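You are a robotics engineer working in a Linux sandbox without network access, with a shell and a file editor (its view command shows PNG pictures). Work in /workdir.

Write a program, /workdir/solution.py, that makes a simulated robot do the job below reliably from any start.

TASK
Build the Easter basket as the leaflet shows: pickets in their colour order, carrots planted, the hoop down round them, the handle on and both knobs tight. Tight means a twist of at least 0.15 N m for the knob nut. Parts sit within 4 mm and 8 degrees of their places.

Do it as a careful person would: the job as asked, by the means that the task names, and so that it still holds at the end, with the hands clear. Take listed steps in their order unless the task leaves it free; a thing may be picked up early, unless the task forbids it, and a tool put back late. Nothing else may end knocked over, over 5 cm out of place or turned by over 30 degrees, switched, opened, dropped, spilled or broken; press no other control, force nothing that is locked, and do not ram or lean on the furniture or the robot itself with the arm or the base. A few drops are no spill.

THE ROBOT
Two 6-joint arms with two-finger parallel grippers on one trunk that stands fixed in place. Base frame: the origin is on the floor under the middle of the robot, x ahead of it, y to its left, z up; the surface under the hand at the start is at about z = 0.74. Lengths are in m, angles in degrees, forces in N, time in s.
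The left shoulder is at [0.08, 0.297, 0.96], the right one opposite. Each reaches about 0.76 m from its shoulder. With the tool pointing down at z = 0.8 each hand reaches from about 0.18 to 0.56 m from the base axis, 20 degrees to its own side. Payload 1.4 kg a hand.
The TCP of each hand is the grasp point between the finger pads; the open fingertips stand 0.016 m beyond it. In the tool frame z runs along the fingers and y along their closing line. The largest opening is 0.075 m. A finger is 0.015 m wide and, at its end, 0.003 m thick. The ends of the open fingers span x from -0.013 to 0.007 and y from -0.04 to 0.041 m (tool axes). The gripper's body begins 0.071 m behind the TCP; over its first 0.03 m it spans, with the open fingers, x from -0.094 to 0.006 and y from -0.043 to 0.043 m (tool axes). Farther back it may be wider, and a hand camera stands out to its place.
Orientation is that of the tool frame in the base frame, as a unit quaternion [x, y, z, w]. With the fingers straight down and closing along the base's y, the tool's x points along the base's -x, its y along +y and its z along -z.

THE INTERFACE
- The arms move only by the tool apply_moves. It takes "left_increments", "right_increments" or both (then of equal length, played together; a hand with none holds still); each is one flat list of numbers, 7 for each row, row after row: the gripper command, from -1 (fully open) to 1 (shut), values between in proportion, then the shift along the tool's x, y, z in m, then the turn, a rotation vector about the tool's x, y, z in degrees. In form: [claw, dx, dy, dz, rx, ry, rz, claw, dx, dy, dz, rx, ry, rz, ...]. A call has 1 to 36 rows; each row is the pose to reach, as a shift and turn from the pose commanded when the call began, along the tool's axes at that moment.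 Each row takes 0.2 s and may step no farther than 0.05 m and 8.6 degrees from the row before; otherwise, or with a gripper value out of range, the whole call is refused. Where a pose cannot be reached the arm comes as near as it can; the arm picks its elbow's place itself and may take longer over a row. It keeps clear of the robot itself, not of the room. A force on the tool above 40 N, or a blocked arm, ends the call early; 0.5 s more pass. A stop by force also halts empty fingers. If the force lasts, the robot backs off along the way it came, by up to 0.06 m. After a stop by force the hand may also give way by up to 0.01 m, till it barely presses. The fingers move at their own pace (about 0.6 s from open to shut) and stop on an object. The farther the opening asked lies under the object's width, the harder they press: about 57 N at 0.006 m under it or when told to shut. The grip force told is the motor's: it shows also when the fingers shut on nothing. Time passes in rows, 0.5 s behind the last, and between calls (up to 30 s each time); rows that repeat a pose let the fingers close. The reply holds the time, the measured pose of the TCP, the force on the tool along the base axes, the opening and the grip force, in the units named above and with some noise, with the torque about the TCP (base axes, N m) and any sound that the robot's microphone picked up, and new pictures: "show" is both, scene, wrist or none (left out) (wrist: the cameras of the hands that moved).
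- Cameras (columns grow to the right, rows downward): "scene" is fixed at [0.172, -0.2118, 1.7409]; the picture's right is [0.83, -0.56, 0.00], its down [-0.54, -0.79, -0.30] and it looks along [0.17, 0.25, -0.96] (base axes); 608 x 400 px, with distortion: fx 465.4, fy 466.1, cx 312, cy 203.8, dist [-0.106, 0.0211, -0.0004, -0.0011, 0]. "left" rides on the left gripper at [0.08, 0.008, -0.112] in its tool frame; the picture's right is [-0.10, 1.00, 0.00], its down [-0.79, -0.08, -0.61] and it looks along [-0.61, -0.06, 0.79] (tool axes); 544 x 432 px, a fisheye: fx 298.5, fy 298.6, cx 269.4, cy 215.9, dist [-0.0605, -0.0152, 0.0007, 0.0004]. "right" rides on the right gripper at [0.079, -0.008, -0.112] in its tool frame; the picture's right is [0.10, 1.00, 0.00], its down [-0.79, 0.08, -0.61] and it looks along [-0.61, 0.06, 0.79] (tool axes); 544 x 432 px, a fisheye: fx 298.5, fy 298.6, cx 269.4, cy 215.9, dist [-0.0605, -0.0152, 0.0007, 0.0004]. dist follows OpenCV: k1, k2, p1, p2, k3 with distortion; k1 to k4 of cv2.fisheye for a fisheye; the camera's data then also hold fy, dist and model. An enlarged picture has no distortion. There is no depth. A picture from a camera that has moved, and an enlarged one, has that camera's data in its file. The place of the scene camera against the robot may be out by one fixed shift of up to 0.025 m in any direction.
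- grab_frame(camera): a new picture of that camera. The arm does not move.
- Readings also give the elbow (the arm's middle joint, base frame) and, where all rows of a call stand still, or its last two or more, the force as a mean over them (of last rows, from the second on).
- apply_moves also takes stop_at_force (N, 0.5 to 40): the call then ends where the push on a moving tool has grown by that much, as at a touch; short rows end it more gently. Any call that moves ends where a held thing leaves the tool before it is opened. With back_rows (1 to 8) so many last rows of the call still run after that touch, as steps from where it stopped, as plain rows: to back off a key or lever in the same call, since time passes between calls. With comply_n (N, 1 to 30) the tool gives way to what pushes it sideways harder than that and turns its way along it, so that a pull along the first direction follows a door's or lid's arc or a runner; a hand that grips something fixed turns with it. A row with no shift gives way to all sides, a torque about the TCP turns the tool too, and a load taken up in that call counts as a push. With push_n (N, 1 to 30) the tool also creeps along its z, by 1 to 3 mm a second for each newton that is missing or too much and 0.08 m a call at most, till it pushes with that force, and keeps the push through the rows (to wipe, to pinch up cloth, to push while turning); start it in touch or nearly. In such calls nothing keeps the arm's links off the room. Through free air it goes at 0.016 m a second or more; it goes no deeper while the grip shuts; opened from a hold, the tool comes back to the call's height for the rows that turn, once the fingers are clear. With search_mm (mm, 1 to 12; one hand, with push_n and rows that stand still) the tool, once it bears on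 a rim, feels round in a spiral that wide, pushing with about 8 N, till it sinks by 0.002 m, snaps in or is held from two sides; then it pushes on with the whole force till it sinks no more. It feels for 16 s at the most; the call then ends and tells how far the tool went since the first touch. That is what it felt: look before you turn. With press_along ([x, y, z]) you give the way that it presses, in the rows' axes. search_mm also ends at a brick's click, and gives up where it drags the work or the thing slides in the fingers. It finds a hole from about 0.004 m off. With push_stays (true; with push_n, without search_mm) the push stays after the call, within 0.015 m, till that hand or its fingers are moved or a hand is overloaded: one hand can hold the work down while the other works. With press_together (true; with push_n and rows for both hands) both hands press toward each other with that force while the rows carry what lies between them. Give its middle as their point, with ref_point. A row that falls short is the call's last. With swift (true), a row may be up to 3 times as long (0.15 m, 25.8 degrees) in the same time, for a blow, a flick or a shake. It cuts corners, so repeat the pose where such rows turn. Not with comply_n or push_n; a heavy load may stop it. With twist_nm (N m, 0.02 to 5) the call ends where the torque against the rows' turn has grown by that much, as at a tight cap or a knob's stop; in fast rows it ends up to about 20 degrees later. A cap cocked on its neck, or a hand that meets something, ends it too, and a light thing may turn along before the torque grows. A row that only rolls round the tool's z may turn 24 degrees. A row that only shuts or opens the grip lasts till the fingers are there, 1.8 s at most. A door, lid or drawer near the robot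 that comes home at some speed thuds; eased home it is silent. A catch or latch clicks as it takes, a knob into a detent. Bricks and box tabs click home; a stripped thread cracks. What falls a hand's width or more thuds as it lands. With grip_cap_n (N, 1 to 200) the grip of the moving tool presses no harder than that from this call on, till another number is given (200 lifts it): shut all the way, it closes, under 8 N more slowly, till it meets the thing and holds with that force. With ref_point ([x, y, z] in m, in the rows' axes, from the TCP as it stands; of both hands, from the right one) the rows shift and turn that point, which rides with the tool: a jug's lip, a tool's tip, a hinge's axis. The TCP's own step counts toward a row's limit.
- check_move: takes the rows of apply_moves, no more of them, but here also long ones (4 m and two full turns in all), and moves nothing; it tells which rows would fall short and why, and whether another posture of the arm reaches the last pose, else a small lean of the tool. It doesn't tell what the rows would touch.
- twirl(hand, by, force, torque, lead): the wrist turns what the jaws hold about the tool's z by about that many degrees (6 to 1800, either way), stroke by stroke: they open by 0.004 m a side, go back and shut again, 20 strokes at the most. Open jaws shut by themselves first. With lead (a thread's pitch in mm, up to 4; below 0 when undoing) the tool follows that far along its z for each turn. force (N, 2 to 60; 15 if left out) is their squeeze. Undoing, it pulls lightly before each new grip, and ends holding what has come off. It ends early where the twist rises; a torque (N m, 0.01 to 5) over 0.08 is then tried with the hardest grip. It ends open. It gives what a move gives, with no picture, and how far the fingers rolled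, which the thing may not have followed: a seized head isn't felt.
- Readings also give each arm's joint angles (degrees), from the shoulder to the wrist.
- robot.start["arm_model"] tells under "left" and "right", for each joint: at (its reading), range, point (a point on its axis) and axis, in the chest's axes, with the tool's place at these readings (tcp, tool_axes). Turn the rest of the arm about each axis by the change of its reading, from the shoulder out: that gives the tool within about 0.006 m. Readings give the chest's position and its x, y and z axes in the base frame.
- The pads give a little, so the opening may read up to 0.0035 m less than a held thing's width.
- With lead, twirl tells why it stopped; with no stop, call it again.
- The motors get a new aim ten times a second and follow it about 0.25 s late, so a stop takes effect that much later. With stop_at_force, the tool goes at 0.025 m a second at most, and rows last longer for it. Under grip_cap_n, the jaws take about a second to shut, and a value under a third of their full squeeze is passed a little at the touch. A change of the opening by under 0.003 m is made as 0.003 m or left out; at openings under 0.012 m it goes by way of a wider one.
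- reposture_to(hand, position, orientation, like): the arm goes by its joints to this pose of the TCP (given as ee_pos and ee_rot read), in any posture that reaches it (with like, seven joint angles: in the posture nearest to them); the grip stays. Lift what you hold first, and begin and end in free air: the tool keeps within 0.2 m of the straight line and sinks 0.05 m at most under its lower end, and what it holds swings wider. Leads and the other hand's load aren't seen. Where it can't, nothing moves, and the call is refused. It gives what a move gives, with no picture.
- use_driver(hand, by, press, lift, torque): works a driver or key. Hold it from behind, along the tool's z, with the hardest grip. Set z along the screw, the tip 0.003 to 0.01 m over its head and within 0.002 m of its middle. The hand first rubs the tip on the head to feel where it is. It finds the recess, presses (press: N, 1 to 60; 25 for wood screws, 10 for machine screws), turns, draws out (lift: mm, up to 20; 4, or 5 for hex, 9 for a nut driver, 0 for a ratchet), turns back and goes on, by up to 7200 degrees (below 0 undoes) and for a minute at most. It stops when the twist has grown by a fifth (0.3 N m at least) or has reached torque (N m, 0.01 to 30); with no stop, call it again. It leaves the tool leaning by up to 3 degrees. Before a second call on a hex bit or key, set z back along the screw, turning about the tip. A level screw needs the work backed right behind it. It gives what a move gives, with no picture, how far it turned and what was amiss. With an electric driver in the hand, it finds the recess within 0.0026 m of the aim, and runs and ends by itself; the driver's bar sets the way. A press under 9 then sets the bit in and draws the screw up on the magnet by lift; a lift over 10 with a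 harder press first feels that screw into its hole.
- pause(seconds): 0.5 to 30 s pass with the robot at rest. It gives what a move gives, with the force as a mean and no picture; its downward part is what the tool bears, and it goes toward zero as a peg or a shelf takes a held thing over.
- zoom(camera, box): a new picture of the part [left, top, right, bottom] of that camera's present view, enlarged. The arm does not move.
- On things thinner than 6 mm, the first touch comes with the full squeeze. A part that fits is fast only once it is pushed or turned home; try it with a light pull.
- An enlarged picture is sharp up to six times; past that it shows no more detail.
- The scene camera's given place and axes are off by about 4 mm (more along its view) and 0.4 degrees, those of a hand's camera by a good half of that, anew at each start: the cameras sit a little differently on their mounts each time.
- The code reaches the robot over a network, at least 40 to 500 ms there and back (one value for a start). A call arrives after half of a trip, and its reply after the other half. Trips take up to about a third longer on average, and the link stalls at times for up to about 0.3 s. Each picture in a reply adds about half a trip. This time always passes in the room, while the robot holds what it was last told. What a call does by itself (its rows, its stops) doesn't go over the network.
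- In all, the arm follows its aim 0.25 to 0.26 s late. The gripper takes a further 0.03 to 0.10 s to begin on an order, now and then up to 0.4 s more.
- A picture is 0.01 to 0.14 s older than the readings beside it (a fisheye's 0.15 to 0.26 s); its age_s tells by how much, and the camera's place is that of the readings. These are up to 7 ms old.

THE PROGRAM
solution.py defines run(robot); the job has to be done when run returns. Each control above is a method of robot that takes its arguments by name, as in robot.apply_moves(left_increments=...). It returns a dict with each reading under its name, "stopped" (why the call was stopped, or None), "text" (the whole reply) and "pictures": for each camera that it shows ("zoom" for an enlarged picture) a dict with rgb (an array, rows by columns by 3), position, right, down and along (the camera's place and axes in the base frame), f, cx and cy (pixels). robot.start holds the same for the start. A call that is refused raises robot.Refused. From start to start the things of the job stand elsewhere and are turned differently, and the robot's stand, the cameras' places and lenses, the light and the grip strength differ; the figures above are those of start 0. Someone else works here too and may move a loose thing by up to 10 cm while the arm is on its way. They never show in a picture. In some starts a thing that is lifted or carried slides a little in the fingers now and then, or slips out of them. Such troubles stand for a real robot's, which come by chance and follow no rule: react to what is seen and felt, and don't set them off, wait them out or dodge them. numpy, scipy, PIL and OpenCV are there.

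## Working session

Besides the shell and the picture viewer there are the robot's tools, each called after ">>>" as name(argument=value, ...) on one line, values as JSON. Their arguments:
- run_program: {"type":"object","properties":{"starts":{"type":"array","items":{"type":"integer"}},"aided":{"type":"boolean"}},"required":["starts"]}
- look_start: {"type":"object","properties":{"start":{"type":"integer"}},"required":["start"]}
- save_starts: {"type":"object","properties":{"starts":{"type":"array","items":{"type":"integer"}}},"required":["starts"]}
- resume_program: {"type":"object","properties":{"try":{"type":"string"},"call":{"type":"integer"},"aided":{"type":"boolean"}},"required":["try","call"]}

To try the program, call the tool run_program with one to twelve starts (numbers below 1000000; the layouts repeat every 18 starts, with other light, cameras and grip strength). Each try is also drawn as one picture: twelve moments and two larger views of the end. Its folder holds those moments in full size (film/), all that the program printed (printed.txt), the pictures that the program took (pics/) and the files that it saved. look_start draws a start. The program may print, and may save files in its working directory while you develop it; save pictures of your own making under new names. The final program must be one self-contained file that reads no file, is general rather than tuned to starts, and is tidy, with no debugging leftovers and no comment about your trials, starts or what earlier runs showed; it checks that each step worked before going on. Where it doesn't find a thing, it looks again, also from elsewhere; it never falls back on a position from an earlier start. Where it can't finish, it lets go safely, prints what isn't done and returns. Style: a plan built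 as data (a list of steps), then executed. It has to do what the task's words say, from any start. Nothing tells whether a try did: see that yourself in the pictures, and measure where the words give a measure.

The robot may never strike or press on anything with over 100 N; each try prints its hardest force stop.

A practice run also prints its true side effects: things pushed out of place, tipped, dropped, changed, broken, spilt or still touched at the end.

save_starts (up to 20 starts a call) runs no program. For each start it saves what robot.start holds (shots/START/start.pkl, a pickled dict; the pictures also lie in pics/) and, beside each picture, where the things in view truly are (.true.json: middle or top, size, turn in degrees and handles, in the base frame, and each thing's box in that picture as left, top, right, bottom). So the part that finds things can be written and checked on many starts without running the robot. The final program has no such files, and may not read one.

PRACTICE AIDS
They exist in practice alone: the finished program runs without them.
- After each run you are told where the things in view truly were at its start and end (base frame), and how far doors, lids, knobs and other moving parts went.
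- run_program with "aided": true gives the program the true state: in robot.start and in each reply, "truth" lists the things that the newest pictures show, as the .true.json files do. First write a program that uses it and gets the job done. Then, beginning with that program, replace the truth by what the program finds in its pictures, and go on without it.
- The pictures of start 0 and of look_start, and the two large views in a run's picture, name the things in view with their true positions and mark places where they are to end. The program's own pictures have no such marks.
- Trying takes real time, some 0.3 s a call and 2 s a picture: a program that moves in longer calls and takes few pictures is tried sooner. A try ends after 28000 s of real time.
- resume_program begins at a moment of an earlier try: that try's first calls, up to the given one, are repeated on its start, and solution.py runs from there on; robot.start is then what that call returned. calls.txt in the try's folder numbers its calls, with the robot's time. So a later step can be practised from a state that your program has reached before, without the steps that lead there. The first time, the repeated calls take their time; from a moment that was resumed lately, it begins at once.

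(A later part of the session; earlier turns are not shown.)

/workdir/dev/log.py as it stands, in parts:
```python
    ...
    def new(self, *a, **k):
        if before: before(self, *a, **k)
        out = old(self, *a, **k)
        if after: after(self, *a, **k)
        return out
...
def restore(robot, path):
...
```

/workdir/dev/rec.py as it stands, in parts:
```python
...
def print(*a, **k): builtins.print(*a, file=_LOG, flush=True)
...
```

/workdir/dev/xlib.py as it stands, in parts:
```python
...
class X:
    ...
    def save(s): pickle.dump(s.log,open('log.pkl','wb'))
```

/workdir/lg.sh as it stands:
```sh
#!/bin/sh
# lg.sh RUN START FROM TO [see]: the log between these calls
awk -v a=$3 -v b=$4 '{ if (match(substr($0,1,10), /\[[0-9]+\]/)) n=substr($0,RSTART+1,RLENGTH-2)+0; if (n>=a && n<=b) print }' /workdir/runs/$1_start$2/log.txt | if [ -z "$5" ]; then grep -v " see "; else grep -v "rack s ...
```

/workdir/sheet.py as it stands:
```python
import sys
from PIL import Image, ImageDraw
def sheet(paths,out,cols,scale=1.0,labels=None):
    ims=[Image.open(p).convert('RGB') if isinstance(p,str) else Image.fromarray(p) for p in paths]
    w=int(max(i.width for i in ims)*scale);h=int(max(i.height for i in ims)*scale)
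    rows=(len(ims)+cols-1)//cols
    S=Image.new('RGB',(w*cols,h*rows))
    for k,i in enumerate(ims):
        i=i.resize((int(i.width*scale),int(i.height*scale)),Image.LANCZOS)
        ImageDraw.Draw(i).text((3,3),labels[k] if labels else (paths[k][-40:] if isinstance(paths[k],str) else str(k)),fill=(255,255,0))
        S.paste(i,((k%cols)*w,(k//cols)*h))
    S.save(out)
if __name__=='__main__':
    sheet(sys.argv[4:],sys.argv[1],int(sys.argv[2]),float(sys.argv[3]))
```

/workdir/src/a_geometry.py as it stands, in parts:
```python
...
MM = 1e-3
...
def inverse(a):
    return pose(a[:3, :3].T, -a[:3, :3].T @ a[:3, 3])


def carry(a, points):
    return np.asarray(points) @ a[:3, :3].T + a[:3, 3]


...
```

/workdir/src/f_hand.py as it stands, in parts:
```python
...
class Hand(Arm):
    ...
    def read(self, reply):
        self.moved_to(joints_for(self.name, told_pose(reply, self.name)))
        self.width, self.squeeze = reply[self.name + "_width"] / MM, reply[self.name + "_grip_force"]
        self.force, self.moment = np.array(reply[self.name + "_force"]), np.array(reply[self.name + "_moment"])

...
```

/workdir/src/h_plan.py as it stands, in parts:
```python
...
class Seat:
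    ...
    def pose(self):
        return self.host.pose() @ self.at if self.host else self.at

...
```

View /workdir/v/a.png

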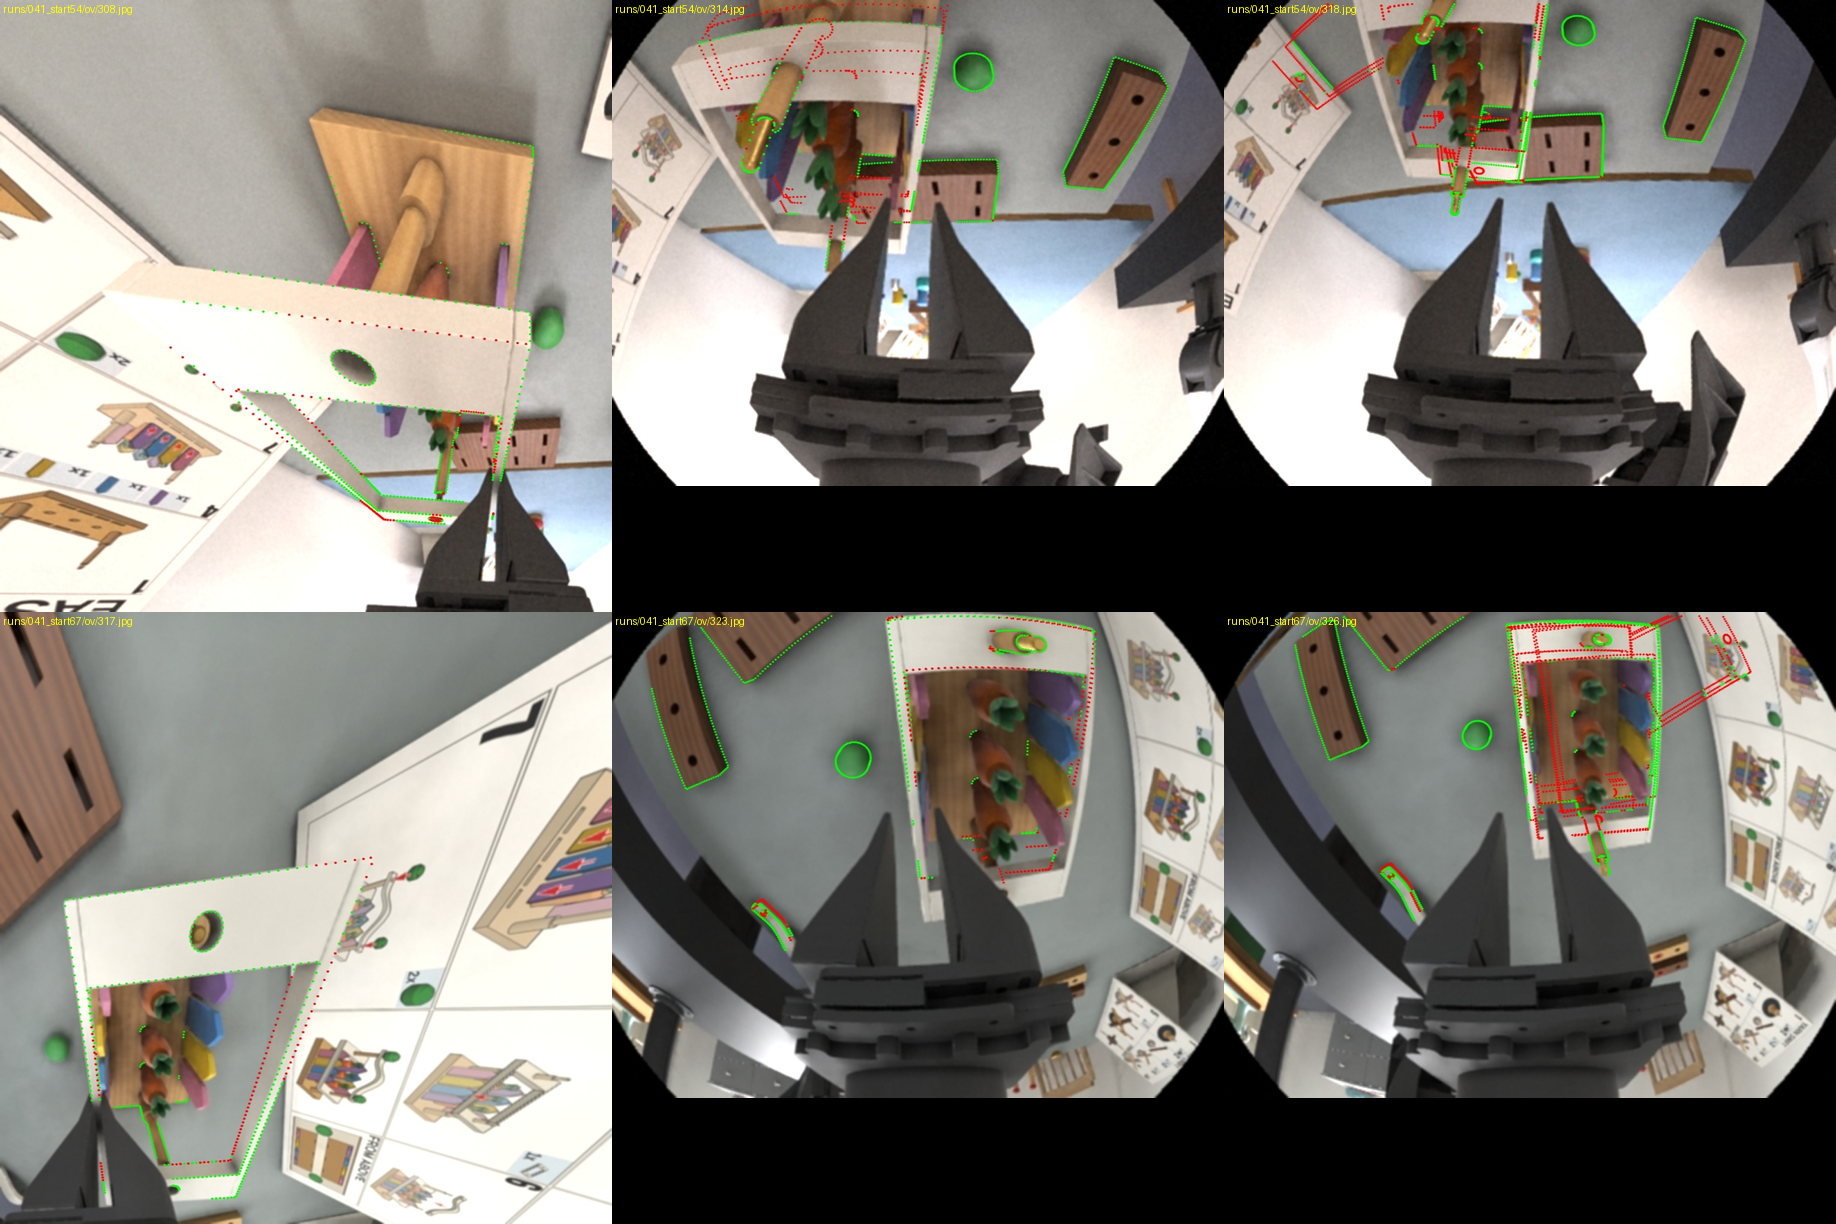

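```bash
cd /workdir && cat > dev/q5.py <<'EOF'
exec(open('/workdir/dev/q2.py').read().split('for f in sys')[0])
for run in sys.argv[1:]:
    P(run)
    for n in sorted(int(f[:-4]) for f in os.listdir(f'/workdir/runs/{run}/cp')):
        job=restore(R,f'/workdir/runs/{run}/cp/{n}.pkl'); out=[]
        for g in job.seats[0]+job.seats[3]:
            if g in job.fitted:
                t=job.fitted[g]; tip=carry(inverse(job.base.pose())@t.pose(),[0,0,0.091])
                out.append('%5.1f'%(abs(tip[1])/MM-43))
            else: out.append('     ')
        if n>30: P('%4d'%n,''.join(out))
EOF
python3 dev/q5.py 041_start54 041_start67 041_start57 | awk 'NF>4 || /start/'; grep -h "FITTED.*picket" runs/041_start5[47]/log.txt | cut -c1-80 | head -8
```

```text
041_start54
 122  -0.1  5.3  5.9 -3.5                    
 145  -0.1  5.2  5.9 -3.6                    
 167  -0.2  5.2  5.8 -3.5                    
 192  -0.1  5.3  5.8 -3.6                    
 216  -0.1  5.3  5.8 -3.6 -0.2               
 238  -0.1  5.4  5.8 -3.5 -0.2  5.5          
 259  -0.1  5.4  5.8 -3.5 -0.2  5.5  0.2     
 287   0.1  5.6  6.0 -3.6 -0.1  5.4  0.1  4.8
 321   0.0  5.6  6.0 -3.5 -0.1  5.4  0.1  4.8
041_start67
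 132  -0.1 -0.1  0.4 -0.2                    
 155  -0.1 -0.1  0.4 -0.1                    
 179  -0.2 -0.1  0.4 -0.1                    
 214  -0.2 -0.1  0.4 -0.1                    
 235  -0.1 -0.1  0.4 -0.1                 5.4
 254  -0.1 -0.1  0.4 -0.1            5.0  5.4
 274  -0.2 -0.1  0.4 -0.1       3.5  5.1  5.4
 297  -0.1 -0.1  0.4  0.0 -4.2  3.5  5.2  5.7
 330  -0.1 -0.0  0.5  0.0 -4.2  3.6  5.2  5.7
041_start57
 108  -0.1  0.1  0.3  0.9                    
 131  -0.2  0.1  0.3  0.9                    
 156  -0.3 -0.1 -0.0  0.8                    
 178  -0.4 -0.1 -0.1  0.8                    
 217  -0.4 -0.1 -0.1  0.8                 0.4
 237  -0.4 -0.1 -0.1  0.8           -4.3  0.4
 259  -0.4 -0.1 -0.1  0.8       4.1 -4.3  0.4
 283  -0.4 -0.3  0.2 -5.7 -0.0  4.4 -4.2  0.5
 315  -0.3 -0.1  0.1 -5.3  0.1 -4.4 -4.3  0.5
 381  -0.3 -0.1  0.1 -5.3  0.1 -4.4 -4.3  0.5
 410  -0.2 -0.0  0.1 -5.3  0.0 -4.6 -4.4  0.4
 439  -0.2 -0.0  0.1 -5.3  0.0 -4.6 -4.4  0.4
 582  -0.2 -0.0  0.1 -5.3  0.0 -4.6 -4.4  0.4
FITTED ('lilac picket', array([-0. , -0.2,  0. ,  0.5,  0. ]))
FITTED ('blue picket', array([-0.1, -0.1,  0. ,  3.2, -0.3]))
FITTED ('yellow picket', array([ 0. ,  0.1,  0. ,  3.6, -0. ]))
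FITTED ('pink picket', array([-0. ,  0.2,  0. ,  2.4,  0.2]))
FITTED ('pink picket', array([-0. , -0. , -0. ,  0.2,  0.5]))
FITTED ('yellow picket', array([-0. ,  0.2,  0. ,  3.6,  0.4]))
FITTED ('blue picket', array([0. , 0.2, 0. , 0.4, 0.1]))
FITTED ('lilac picket', array([ 0. ,  0.1, -0. ,  3.1, -0.1]))
```

```bash
cd /workdir && ls runs/041_start54/film runs/041_start54/pics | tail -12 | tr '\n' ' '; python3 - <<'EOF'
from PIL import Image
import glob
a=[Image.open(f'/workdir/runs/041_start{s}/film.png') for s in (54,67)]
print(a[0].size)
W,H=a[0].size
o=Image.new('RGB',(W,2*(H-int(H*0.55))))
for k,i in enumerate(a): o.paste(i.crop((0,int(H*0.55),W,H)),(0,k*(H-int(H*0.55))))
o.save('/workdir/v/a.png')
EOF
```

```text
348_zoom.json 348_zoom.png 349_zoom.json 349_zoom.png 355_right.json 355_right.png 356_left.json 356_left.png 359_right.json 359_right.png 363_zoom.json 363_zoom.png (1280, 1000)
```

View /workdir/v/a.png

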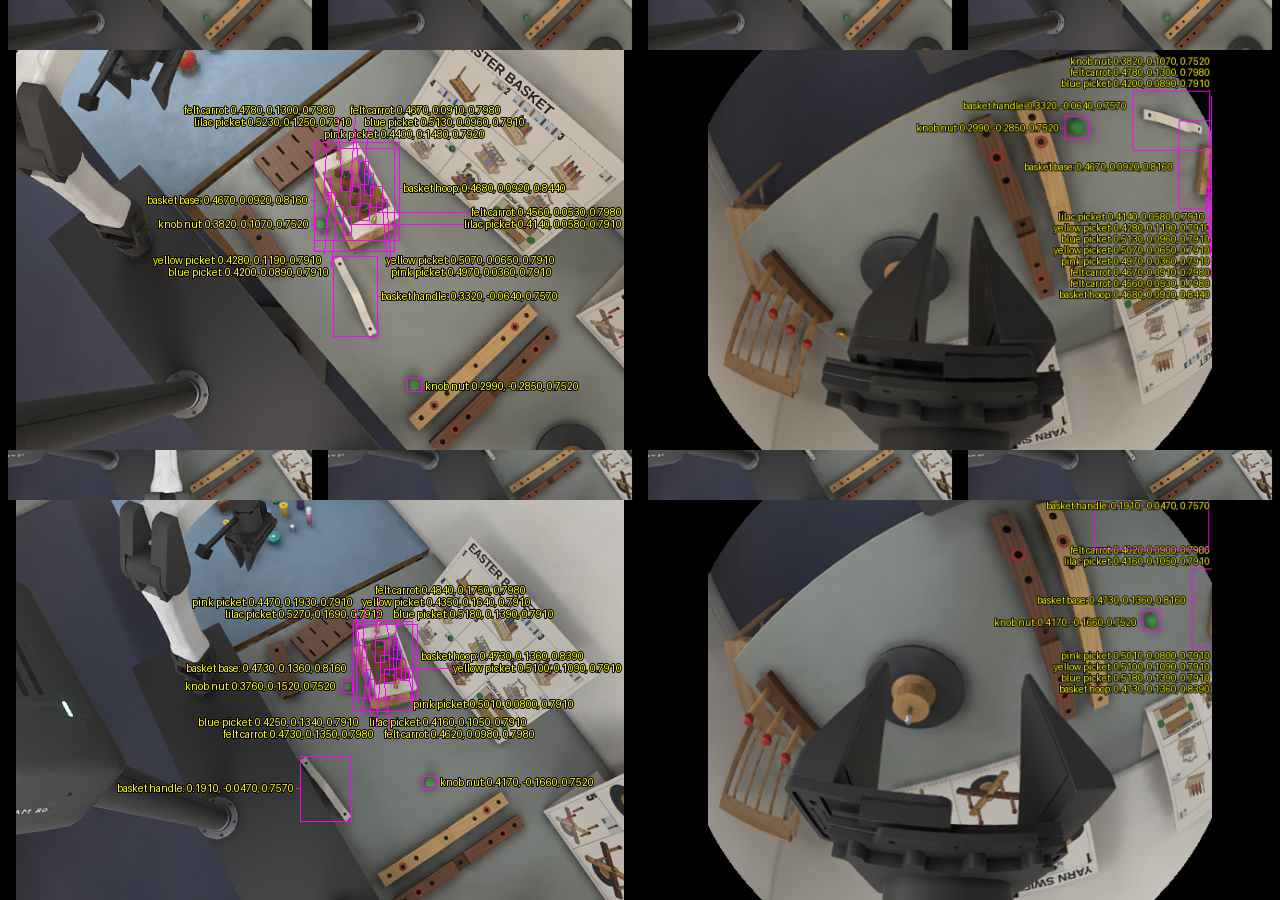

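```bash
cd /workdir && ./lg.sh 041 63 98 170 | grep -v "stops so far" | cut -c1-125; ls runs/041_start63/ov | tail -32 | tr '\n' ' '
```

```text
[98] t195 l glide z96.9 err [0.2 1.4 -0.7 -0.1 -0.1 -0.1] F [-1.9 1. 1.1] w 4.3 50.1
[99] t196 l glide z89.9 err [0.5 0.3 2.6 -0.1 -0.2 -0.] F [0.6 0.5 3.1] w 4.3 49.9
 miss [-0. -0.7 -0.4 0.2 0.1]
[101] t198 l grip 19 F [2.3 -1.8 -0.7] w 19.1 0.1
[102] t201 l glide z129.7 err [-1.6 -1.7 1.6 -0.1 -0. 0.1] F [-3. 1.5 -1.4] w 19.1 0.0
FITTED ('yellow picket', array([-0. , 0.4, -0. , 3.7, 0.3]))
CHECKPOINT 103 fitted 3 real 193
== TAKE left pink picket tilt 30 rough [0.628 0.172 0.746]
[104] t208 l travel [0.599 0.173 0.856] err [-2. -1.4 2.1 -0. -0.2 0.2] F [0.9 -0.2 0.7] w 39.0 0.1
[106] t212 l glide z88.5 err [-2.8 1. -0.9 -0.1 0.3 0.2] F [-4.2 1.1 1.] w 39.0 0.1
[108] t214 l glide z72.9 err [1.5 0.6 -0.4 -0.1 0.1 0.2] F [-6.4 1.5 -0.4] w 39.0 0.0
[110] t215 l glide z72.9 err [1.8 -0.3 0.4 0.1 -0.3 0.1] F [1.6 -0.7 -0.8] w 39.0 0.0
[111] t216 l grip 0 F [2.8 0.5 -0.7] w 23.8 49.6
[112] t219 l glide z100.0 err [1.2 0.4 2.6 -0. -0.4 -0.1] F [-0.3 0. -1.9] w 23.8 49.7
== LOWER left pink picket picket rack [0.499 0.23 0.746]
[114] t224 l travel [0.495 0.23 0.842] err [0.2 -0.6 -1.9 0.1 0. 0.1] F [-0.1 -0.4 1.6] w 23.8 50.6
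[116] t226 l glide z98.6 err [0.4 -0.7 -0.2 -0. 0.2 0.] F [-3.4 0.5 -0.2] w 23.8 49.6
[118] t228 l glide z84.1 err [3.1 -0.5 2.1 0.3 -0.4 0.] F [-4. -0.1 1.2] w 23.8 49.7
[119] t230 l glide z76.4 err [3.4 -0.3 9.1 0.1 -0.5 -0.1] F [-0.2 0.6 7.5] w 23.8 50.1
 miss [-0.3 -3.9 6.1 0.5 0.1]
[121] t232 l grip 39 F [-1.8 -0.6 -0.1] w 39.0 0.1
[122] t235 l glide z132.5 err [0.2 0.2 0.7 0.1 -0.2 0.1] F [3. 0.5 -0.8] w 39.0 0.0
== TAKE left pink picket tilt 30 rough [0.5 0.23 0.746]
[124] t237 l travel [0.503 0.231 0.86] err [0.9 -2.3 0.4 -0.1 -0.2 0.1] F [-3.7 0.6 -0.2] w 39.0 0.0
[126] t239 l glide z119.5 err [0.1 -0.8 -0.1 0.1 -0.3 0.1] F [-7.7 0.5 -0.5] w 39.0 0.0
[128] t242 l glide z87.6 err [-2.1 0.8 -1.2 0.2 0.5 0.1] F [-6.5 0.6 0.7] w 39.0 0.1
[130] t245 l glide z67.2 err [2.5 0.6 -0.4 -0.2 -0.9 -0.1] F [-6.8 0. 0.8] w 39.0 0.1
[133] t248 l glide z69.3 err [1.9 1. 6.5 0.4 -1. -0.] F [-2.7 -0.5 -0.3] w 39.0 0.0
[134] t249 l grip 0 F [-2.6 1.8 0.1] w 24.6 50.0
[135] t252 l glide z100.2 err [9. -0.8 -4.6 -0. -2.2 0.] F [0.2 -0.2 -0.1] w 24.2 50.1
== LOWER left pink picket base [0.54 0.005 0.747]
[137] t259 l travel [0.539 0.005 0.846] err [-0.3 0.5 -5.2 -0.2 0.4 0.] F [-0.4 -0.5 0.4] w 24.2 50.2
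[139] t262 l glide z105.8 err [1.2 -0.6 0.4 -0. -0.2 -0.2] F [2.5 -2.4 -0.9] w 24.2 50.1
[141] t265 l glide z83.0 err [-0.5 -0.1 1.5 0. -0.1 -0.1] F [3.4 -2. 0.8] w 24.2 50.0
[142] t266 l glide z76.0 err [0.3 -0.4 3.1 0.1 0. -0.1] F [-2.4 1. 2.3] w 24.2 50.2
 miss [-0.6 -0.3 0.1 0.2 -0.]
[144] t269 l grip 39 F [1.2 -0.2 -0.2] w 39.4 0.0
[145] t272 l glide z120.9 err [1.4 -1.8 2.2 0.3 -0.5 -0.1] F [3.1 -3.1 -0.2] w 39.4 0.1
== TAKE right pink picket tilt 30 [0.527 0.007 0.747]
[147] t278 l travel [0.25 0.45 1.] err [0.8 -1.2 2.7 0.1 0. 0.2] F [0.4 -1. -1.1] w 39.4 0.0
[148] t285 r travel [0.522 -0.014 0.86] err [0.8 0.4 -4.3 -0.2 0.5 0.2] F [6.3 2.7 1.1] w 18.7 0.0
[150] t287 r glide z104.6 err [0.5 1.3 0.6 -0. -0.2 0.3] F [-3.7 -1.5 0.1] w 18.7 0.0
[152] t289 r glide z88.6 err [1.2 -0.9 -0.1 -0.1 -0.2 0.2] F [-1.5 -1.5 0.8] w 18.7 0.2
[154] t291 r glide z88.4 err [2.4 -1.8 -2.7 0.1 0. 0.2] F [2.9 0.7 -0.6] w 18.7 0.1
[155] t296 r grip 0 F [2.9 0.7 -0.3] w 9.0 50.1
[157] t298 r grip 19 F [1.1 0.8 -0.6] w 18.7 0.0
[158] t301 r glide z129.8 err [0.6 -0.8 -1. -0. 0.2 0.2] F [3.8 1.1 -0.5] w 18.7 0.0
Trying again: the fingers missed the pink picket.
CHECKPOINT 158 fitted 3 real 304
== TAKE right pink picket tilt 25 [0.528 0.007 0.746]
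[159] t305 r travel [0.52 -0.01 0.862] err [1. 0.1 -0.2 -0.1 -0.2 0.2] F [-4.2 -2.3 -0.4] w 18.7 0.0
[161] t307 r glide z122.0 err [1.7 0.5 2.1 0.6 -0.4 -0.2] F [-10.3 -4.2 -1.3] w 18.7 0.0
[163] t309 r glide z105.0 err [5.1 -1.4 4.1 1. -0.4 -0.] F [-10.4 -7.1 -1.4] w 19.1 1.2
 [165] apply_moves stopped in row 2 (right hand): the force on the tool passed its limit at 40 N (the readings are from after
[167] t312 r grip 19 F [6.9 4.4 -0.3] w 18.7 0.4
[168] t315 r glide z98.7 err [2.5 1.8 10.8 1.2 -1. -0.7] F [10.4 4. 0.5] w 18.7 0.0
Trying again: the right arm stopped: stopped in row 2 (right hand): the force on the tool passed its limit at 40 N (the readi
[170] t324 r travel [0.25 -0.45 1.] err [1.1 -0.2 -2.3 -2. -0.1 -0.2] F [2.5 -1.8 0.5] w 18.7 0.1
074.jpg 077.jpg 079.jpg 081.jpg 083.jpg 087.jpg 090.jpg 092.jpg 095.jpg 103.jpg 105.jpg 107.jpg 109.jpg 113.jpg 115.jpg 117.jpg 123.jpg 125.jpg 127.jpg 129.jpg 131.jpg 132.jpg 136.jpg 138.jpg 140.jpg 146.jpg 149.jpg 151.jpg 153.jpg 160.jpg 162.jpg 164.jpg 
```

```bash
cd /workdir && python3 sheet.py v/a.png 4 0.55 $(for n in 117 123 125 129 132 136 140 146; do echo runs/041_start63/ov/$n.jpg; done)
```

```text
(no output)
```

View /workdir/v/a.png

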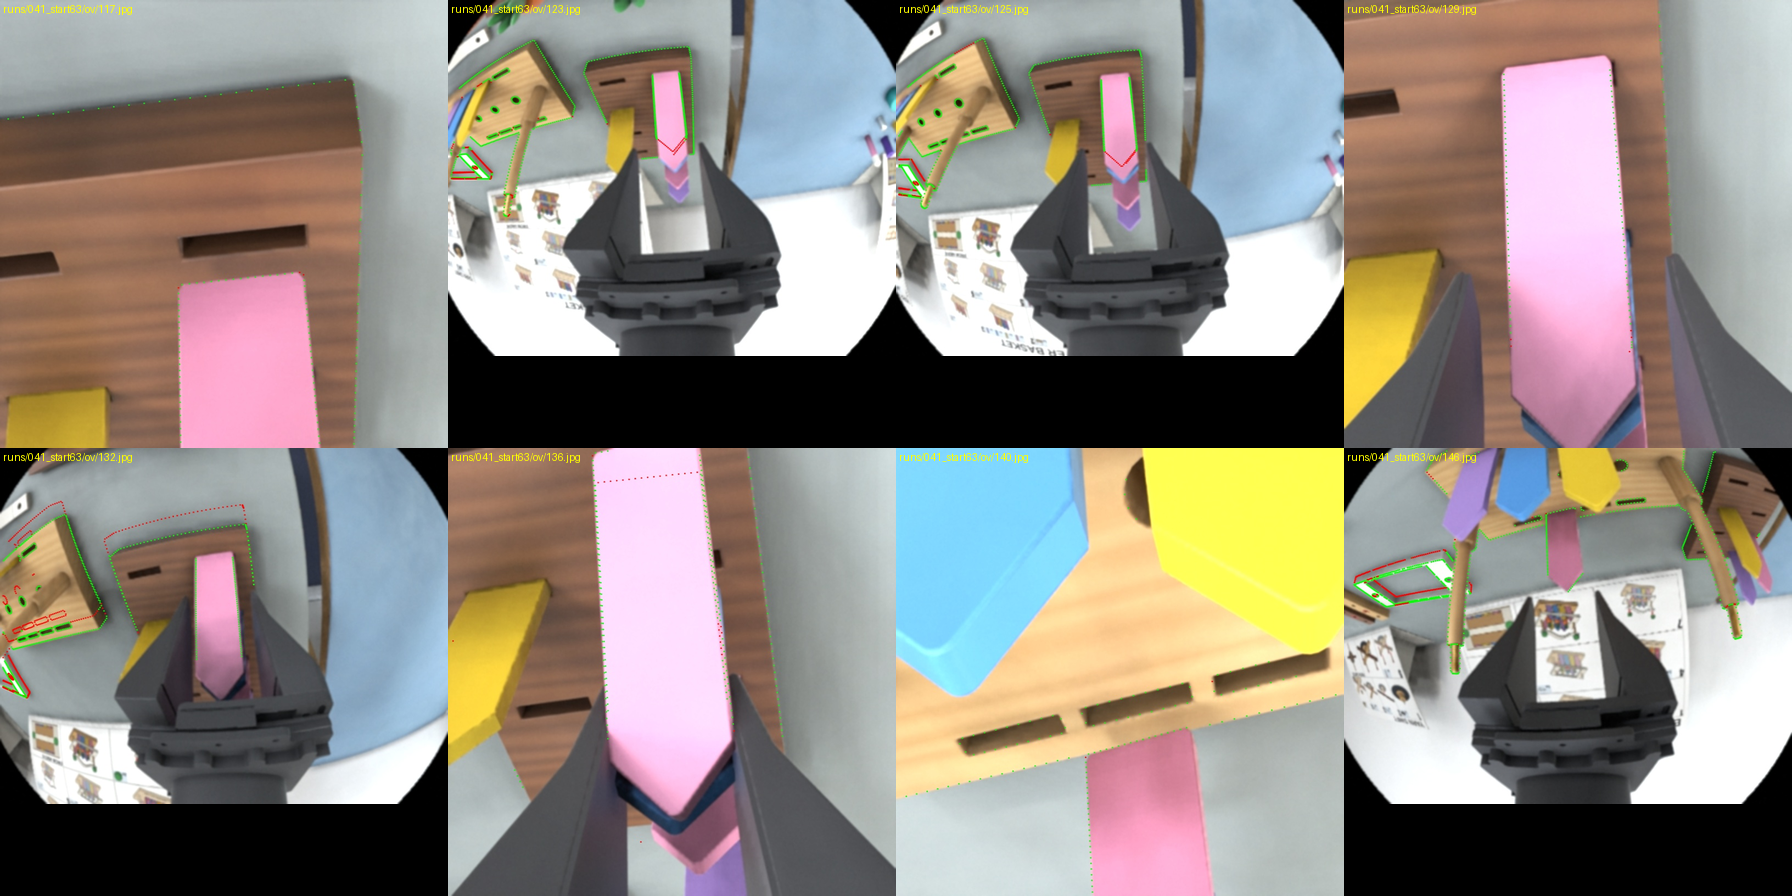

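```bash
cd /workdir && grep -E "^ +\[(10[3-9]|11[0-9]|12[0-5])\] see . (pink|picket)" runs/041_start63/log.txt | sed 's/  */ /g' | cut -c1-120; echo; grep -E "^ +\[(3[6-9]|4[0-9]|5[0-3])\] see . (lilac)" runs/041_start63/log.txt | sed 's/  */ /g' | cut -c1-120; python3 sheet.py v/a.png 4 0.55 $(for n in 107 109 113 115; do echo runs/041_start63/ov/$n.jpg; done)
```

```text
 [105] see l picket rack share 1.00/1.00 n 36 moved [-0.7 -0.1 0. 0. 0.1 0.1]
 [105] see l pink picket share 1.00/1.00 n 118 moved [-0.3 -0.1 -0.2 0.1 0.3 -0. ]
 [107] see l picket rack share 1.00/1.00 n 15 moved [ 0.6 0.6 0.4 0. -0.1 0.1]
 [107] see l pink picket share 0.98/0.98 n 96 moved [ 0.9 -0.4 0.5 0.1 -0.2 0.1]
 [109] see l pink picket share 0.99/0.99 n 90 moved [ 1.3 0.3 -1.2 0.1 -0.1 0.2]
 [113] see l picket rack share 1.00/1.00 n 18 moved [ 1.8 0.2 0.5 -0. -0.1 0.3]
 [113] see l pink picket share 0.97/0.97 n 101 moved [ 0.1 -0.6 -0.6 -0.8 0.1 -0.2]
 [115] see l picket rack share 0.99/0.99 n 119 moved [ 0.9 0.5 -0.2 -0. 0.1 0.1]
 [115] see l pink picket share 1.00/1.00 n 93 moved [-0.2 1.5 0.9 0.7 -0.1 0. ]
 [117] see l picket rack share 1.00/1.00 n 62 moved [ 0.8 0.9 0.6 -0. -0. 0.1]
 [117] see l pink picket share 0.97/0.97 n 71 moved [ 0.4 0.2 0.8 -0.7 0.1 0. ]
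 [123] see l picket rack share 0.99/0.99 n 140 moved [ 0.5 0.3 0.5 -0.1 0.1 0.1]
 [123] see l pink picket share 0.81/0.98 n 119 moved [-0.5 -0.3 -0.3 8.7 0.9 0.1]
 [123] see l pink picket share 0.90/1.00 n 103 moved [-0.5 0.2 -0.2 16.7 0.6 -0.4]
 [125] see l picket rack share 0.99/0.99 n 124 moved [ 0.2 -0.2 0.2 -0.1 0.1 0. ]
 [125] see l pink picket share 0.80/0.99 n 122 moved [ 0. 0.6 0. 3.6 0.1 -0.4]
 [125] see l pink picket share 0.92/1.00 n 104 moved [-0.1 0.6 1.5 8.5 0.1 -0.3]

 [37] see l lilac picket share 0.98/0.98 n 26 moved [ 0.2 -0.6 -1.1 -0.2 -0.2 -0.5]
 [44] see l lilac picket share 1.00/1.00 n 33 moved [ 0.8 1.1 -0.1 0.7 -0.6 0.3]
 [46] see l lilac picket share 1.00/1.00 n 103 moved [-0.6 2.2 -0.3 1.8 0.4 0.3]
 [48] see l lilac picket share 0.95/0.95 n 62 moved [ 0.1 -0.5 0.1 -0.5 -0. -0.2]
```

View /workdir/v/a.png

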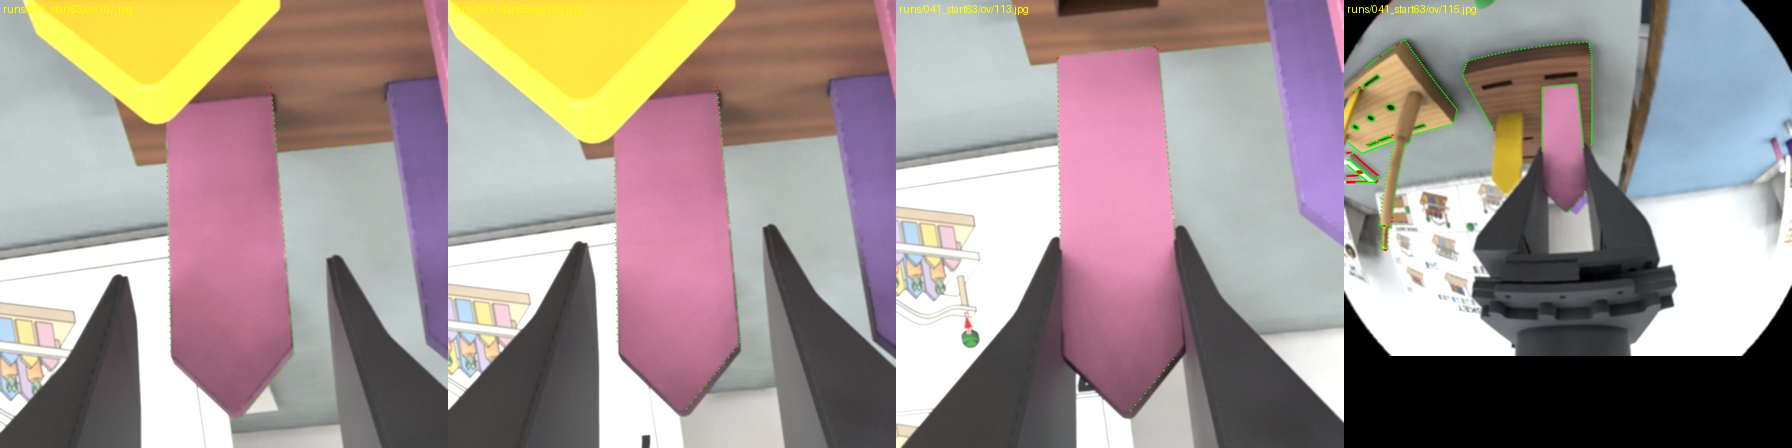

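```bash
cd /workdir && for s in 54 57 63 67; do awk '/== LOWER/{n=$4 ($5=="picket"?"":"")} /^   miss/{gsub(/[\[\]]/," "); printf "%s:%s(%s,%s) ", substr(n,1,4),$4,$2,$3}' runs/041_start$s/log.txt; echo; grep -h "FITTED.*carrot\|worst" runs/041_start$s/log.txt | sed 's/FITTED (.carrot., array(//; s/  */ /g' | tr '\n' ' '; echo; done; ./lg.sh 041 57 328 362 | cut -c1-110 | tail -22
```

```text
base:1.2(-1.4,-2.7) lila:-1.(-0.5,-0.5) blue:-1.6(0.1,0.1) yell:-1.(-0.,-0.5) pink:-1.4(-0.2,0.8) carr:-1.4(1.,0.8) carr:1.1(0.4,-0.6) carr:-0.9(0.4,-0.2) pink:-2.(0.6,-0.4) yell:-1.(-0.6,0.4) blue:-1.6(0.2,-0.2) lila:-0.5(0.3,-0.6) hoop:32.6(1.6,-0.8) 
 worst [0.2 0.3 0.4 3.6 0.4] [-0.4, 0.7, -0.4, 1.5, 0. ])) [ 1. , -0.1, -0.5, 2.1, 0. ]))  worst [0.7 0.8 1.4 3.6 0.7] [-0.1, -0.1, -0.1, 2.2, -0. ]))  worst [0.7 0.9 2.1 4.6 0.8]  worst [0.8 1. 2.4 4.8 0.7] 
lila:0.1(-0.9,-0.5) blue:-1.6(-1.7,1.) yell:-1.1(-1.,-0.4) pink:-0.5(0.2,0.5) carr:-0.2(-1.,-1.1) carr:-0.9(-0.3,-1.7) carr:-0.8(-1.1,-0.5) base:1.5(-2.5,-0.7) lila:-0.6(1.,-0.1) blue:-0.9(0.7,-0.) yell:-0.8(1.,0.7) pink:-0.(0.6,0.7) hoop:31.(0.2,-0.5) base:0.3(-0.4,-1.) hand:0.1(-0.3,0.6) hand:-0.1(1.,-0.3) knob:6.5(-1.,-0.3) knob:5.9(-0.,0.2) 
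 worst [0.4 0.8 0.1 0.5 0.9] [0.6, 0.4, 0. , 1.7, 0. ])) [ 0.5, -0.3, -0.2, 1.5, 0. ]))  worst [1.5 0.8 1. 3.8 0.7] [-0.1, -0.1, 0.1, 1.6, 0. ]))  worst [1.5 0.8 1. 3.8 0.7]  worst [1.3 0.7 1.4 5.4 0.9]  worst [0.9 0.8 1.8 4.7 0.9]  worst [0.8 0.7 2.3 5.6 0.7]  worst [1.2 1.2 1.4 4.5 0.7] 
base:3.7(1.8,-2.) lila:-0.2(-1.,0.3) blue:-1.3(-0.,0.2) yell:-0.4(-0.,-0.7) pink:6.1(-0.3,-3.9) pink:0.1(-0.6,-0.3) 

base:0.2(-1.4,4.2) pink:-2.3(-0.1,0.5) yell:-1.6(0.1,0.6) blue:-1.9(0.4,0.3) lila:-2.4(0.4,-0.) carr:2.6(0.8,0.1) carr:-1.8(-0.1,0.2) carr:0.9(0.3,4.7) lila:-0.6(-0.3,0.3) blue:-1.4(0.6,0.4) yell:-1.5(-0.2,0.4) pink:-1.2(-0.2,0.1) hoop:31.3(0.8,1.1) 
 worst [0.7 0.3 0.4 0.3 0.4] [ 0.2, -0.5, -0.3, 2.1, 0. ])) [-0.8, 0.5, -0.3, 1.5, 0. ]))  worst [1.7 0.4 0.7 1.8 0.6] [ 0.2, -0.1, -0.1, 1.2, 0. ]))  worst [1.7 0.4 1.1 1.5 0.7]  worst [1.6 0.9 1.1 3.7 0.7] 
== TAKE left handle tilt 20 rough [0.201 0.217 0.739]
[333] t649 r travel [0.25 -0.45 1.] err [-0.5 -0.2 -0.7 0.3 0.2 -0.1] F [-0.8 0.6 -1.3] w 24.6 0.0
[334] t655 l travel [0.216 0.217 0.81] err [-0.7 0.8 -0.6 0.2 0.2 -0.2] F [1.6 -1.2 0.4] w 32.8 0.0
[336] t657 l glide z53.9 err [-0.2 -0.2 1.1 -0.1 0.3 -0.] F [-0.1 0.5 1.9] w 32.8 0.2
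[338] t660 l glide z37.0 err [0.2 -0.3 0.3 0.1 -0.1 0.] F [0.8 -0.1 2.2] w 32.8 0.1
[340] t661 l grip 0 F [0.6 -0.8 4.1] w 18.8 53.5
[341] t663 l glide z50.6 err [1.2 -0.1 -0.8 -0.1 0.1 0.2] F [0.4 -0.8 -2.] w 18.8 54.5
== LOWER left handle base [0.359 -0.122 0.875]
[344] t674 l travel [0.358 -0.119 0.945] err [2.8 0.4 0.6 0. 0.3 -0.2] F [4. -3.3 1.2] w 18.8 54.0
[346] t681 r travel [0.352 -0.226 0.954] err [-0.1 -1.8 -0.6 0. -0.1 0.3] F [0.7 0. 1.3] w 75.0 0.1
[347] t682 l glide z201.8 err [1.3 0.7 -0.8 -0. 0. -0.2] F [0.6 0.5 0.1] w 18.8 54.0
[350] t685 l glide z180.7 err [0.4 0.1 0.8 0.1 0.2 -0.1] F [0. 0.2 0.7] w 18.8 54.4
[351] t687 l glide z168.7 err [0.6 -0.2 3.1 0.1 0.2 -0.2] F [1.5 -1.1 4.9] w 18.8 53.7
 miss [-0.3 0.6 0.1 0.3 0.1]
[353] t689 l grip 32 F [-1.8 2.3 -0.3] w 31.8 0.1
[354] t691 l glide z205.2 err [1.2 0.7 -1.6 -0.1 -0.1 -0.3] F [0.2 -1.7 -0.7] w 31.8 0.1
Trying again: the base is not where it was.
== LOCATE base [0.36 -0.123 0.816]
[356] t693 l glide z212.7 err [0.4 -0.3 -2.2 0. -0. -0.1] F [-1.5 1.3 -2.3] w 31.8 0.0
[357] t694 l glide z219.2 err [0.3 -0.4 -0.3 0.3 -0.1 0.1] F [-0.1 -1.3 0.7] w 31.8 0.1
[360] t700 l travel [0.25 0.45 1.] err [0. 0.9 -1. -0. -0.1 -0.2] F [2.6 0.9 1.8] w 31.8 0.0
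[361] t706 r travel [0.25 -0.45 1.] err [2.4 0.7 -0.2 -0.3 0.1 -0.5] F [0.2 0.1 -2.] w 75.0 0.0
```

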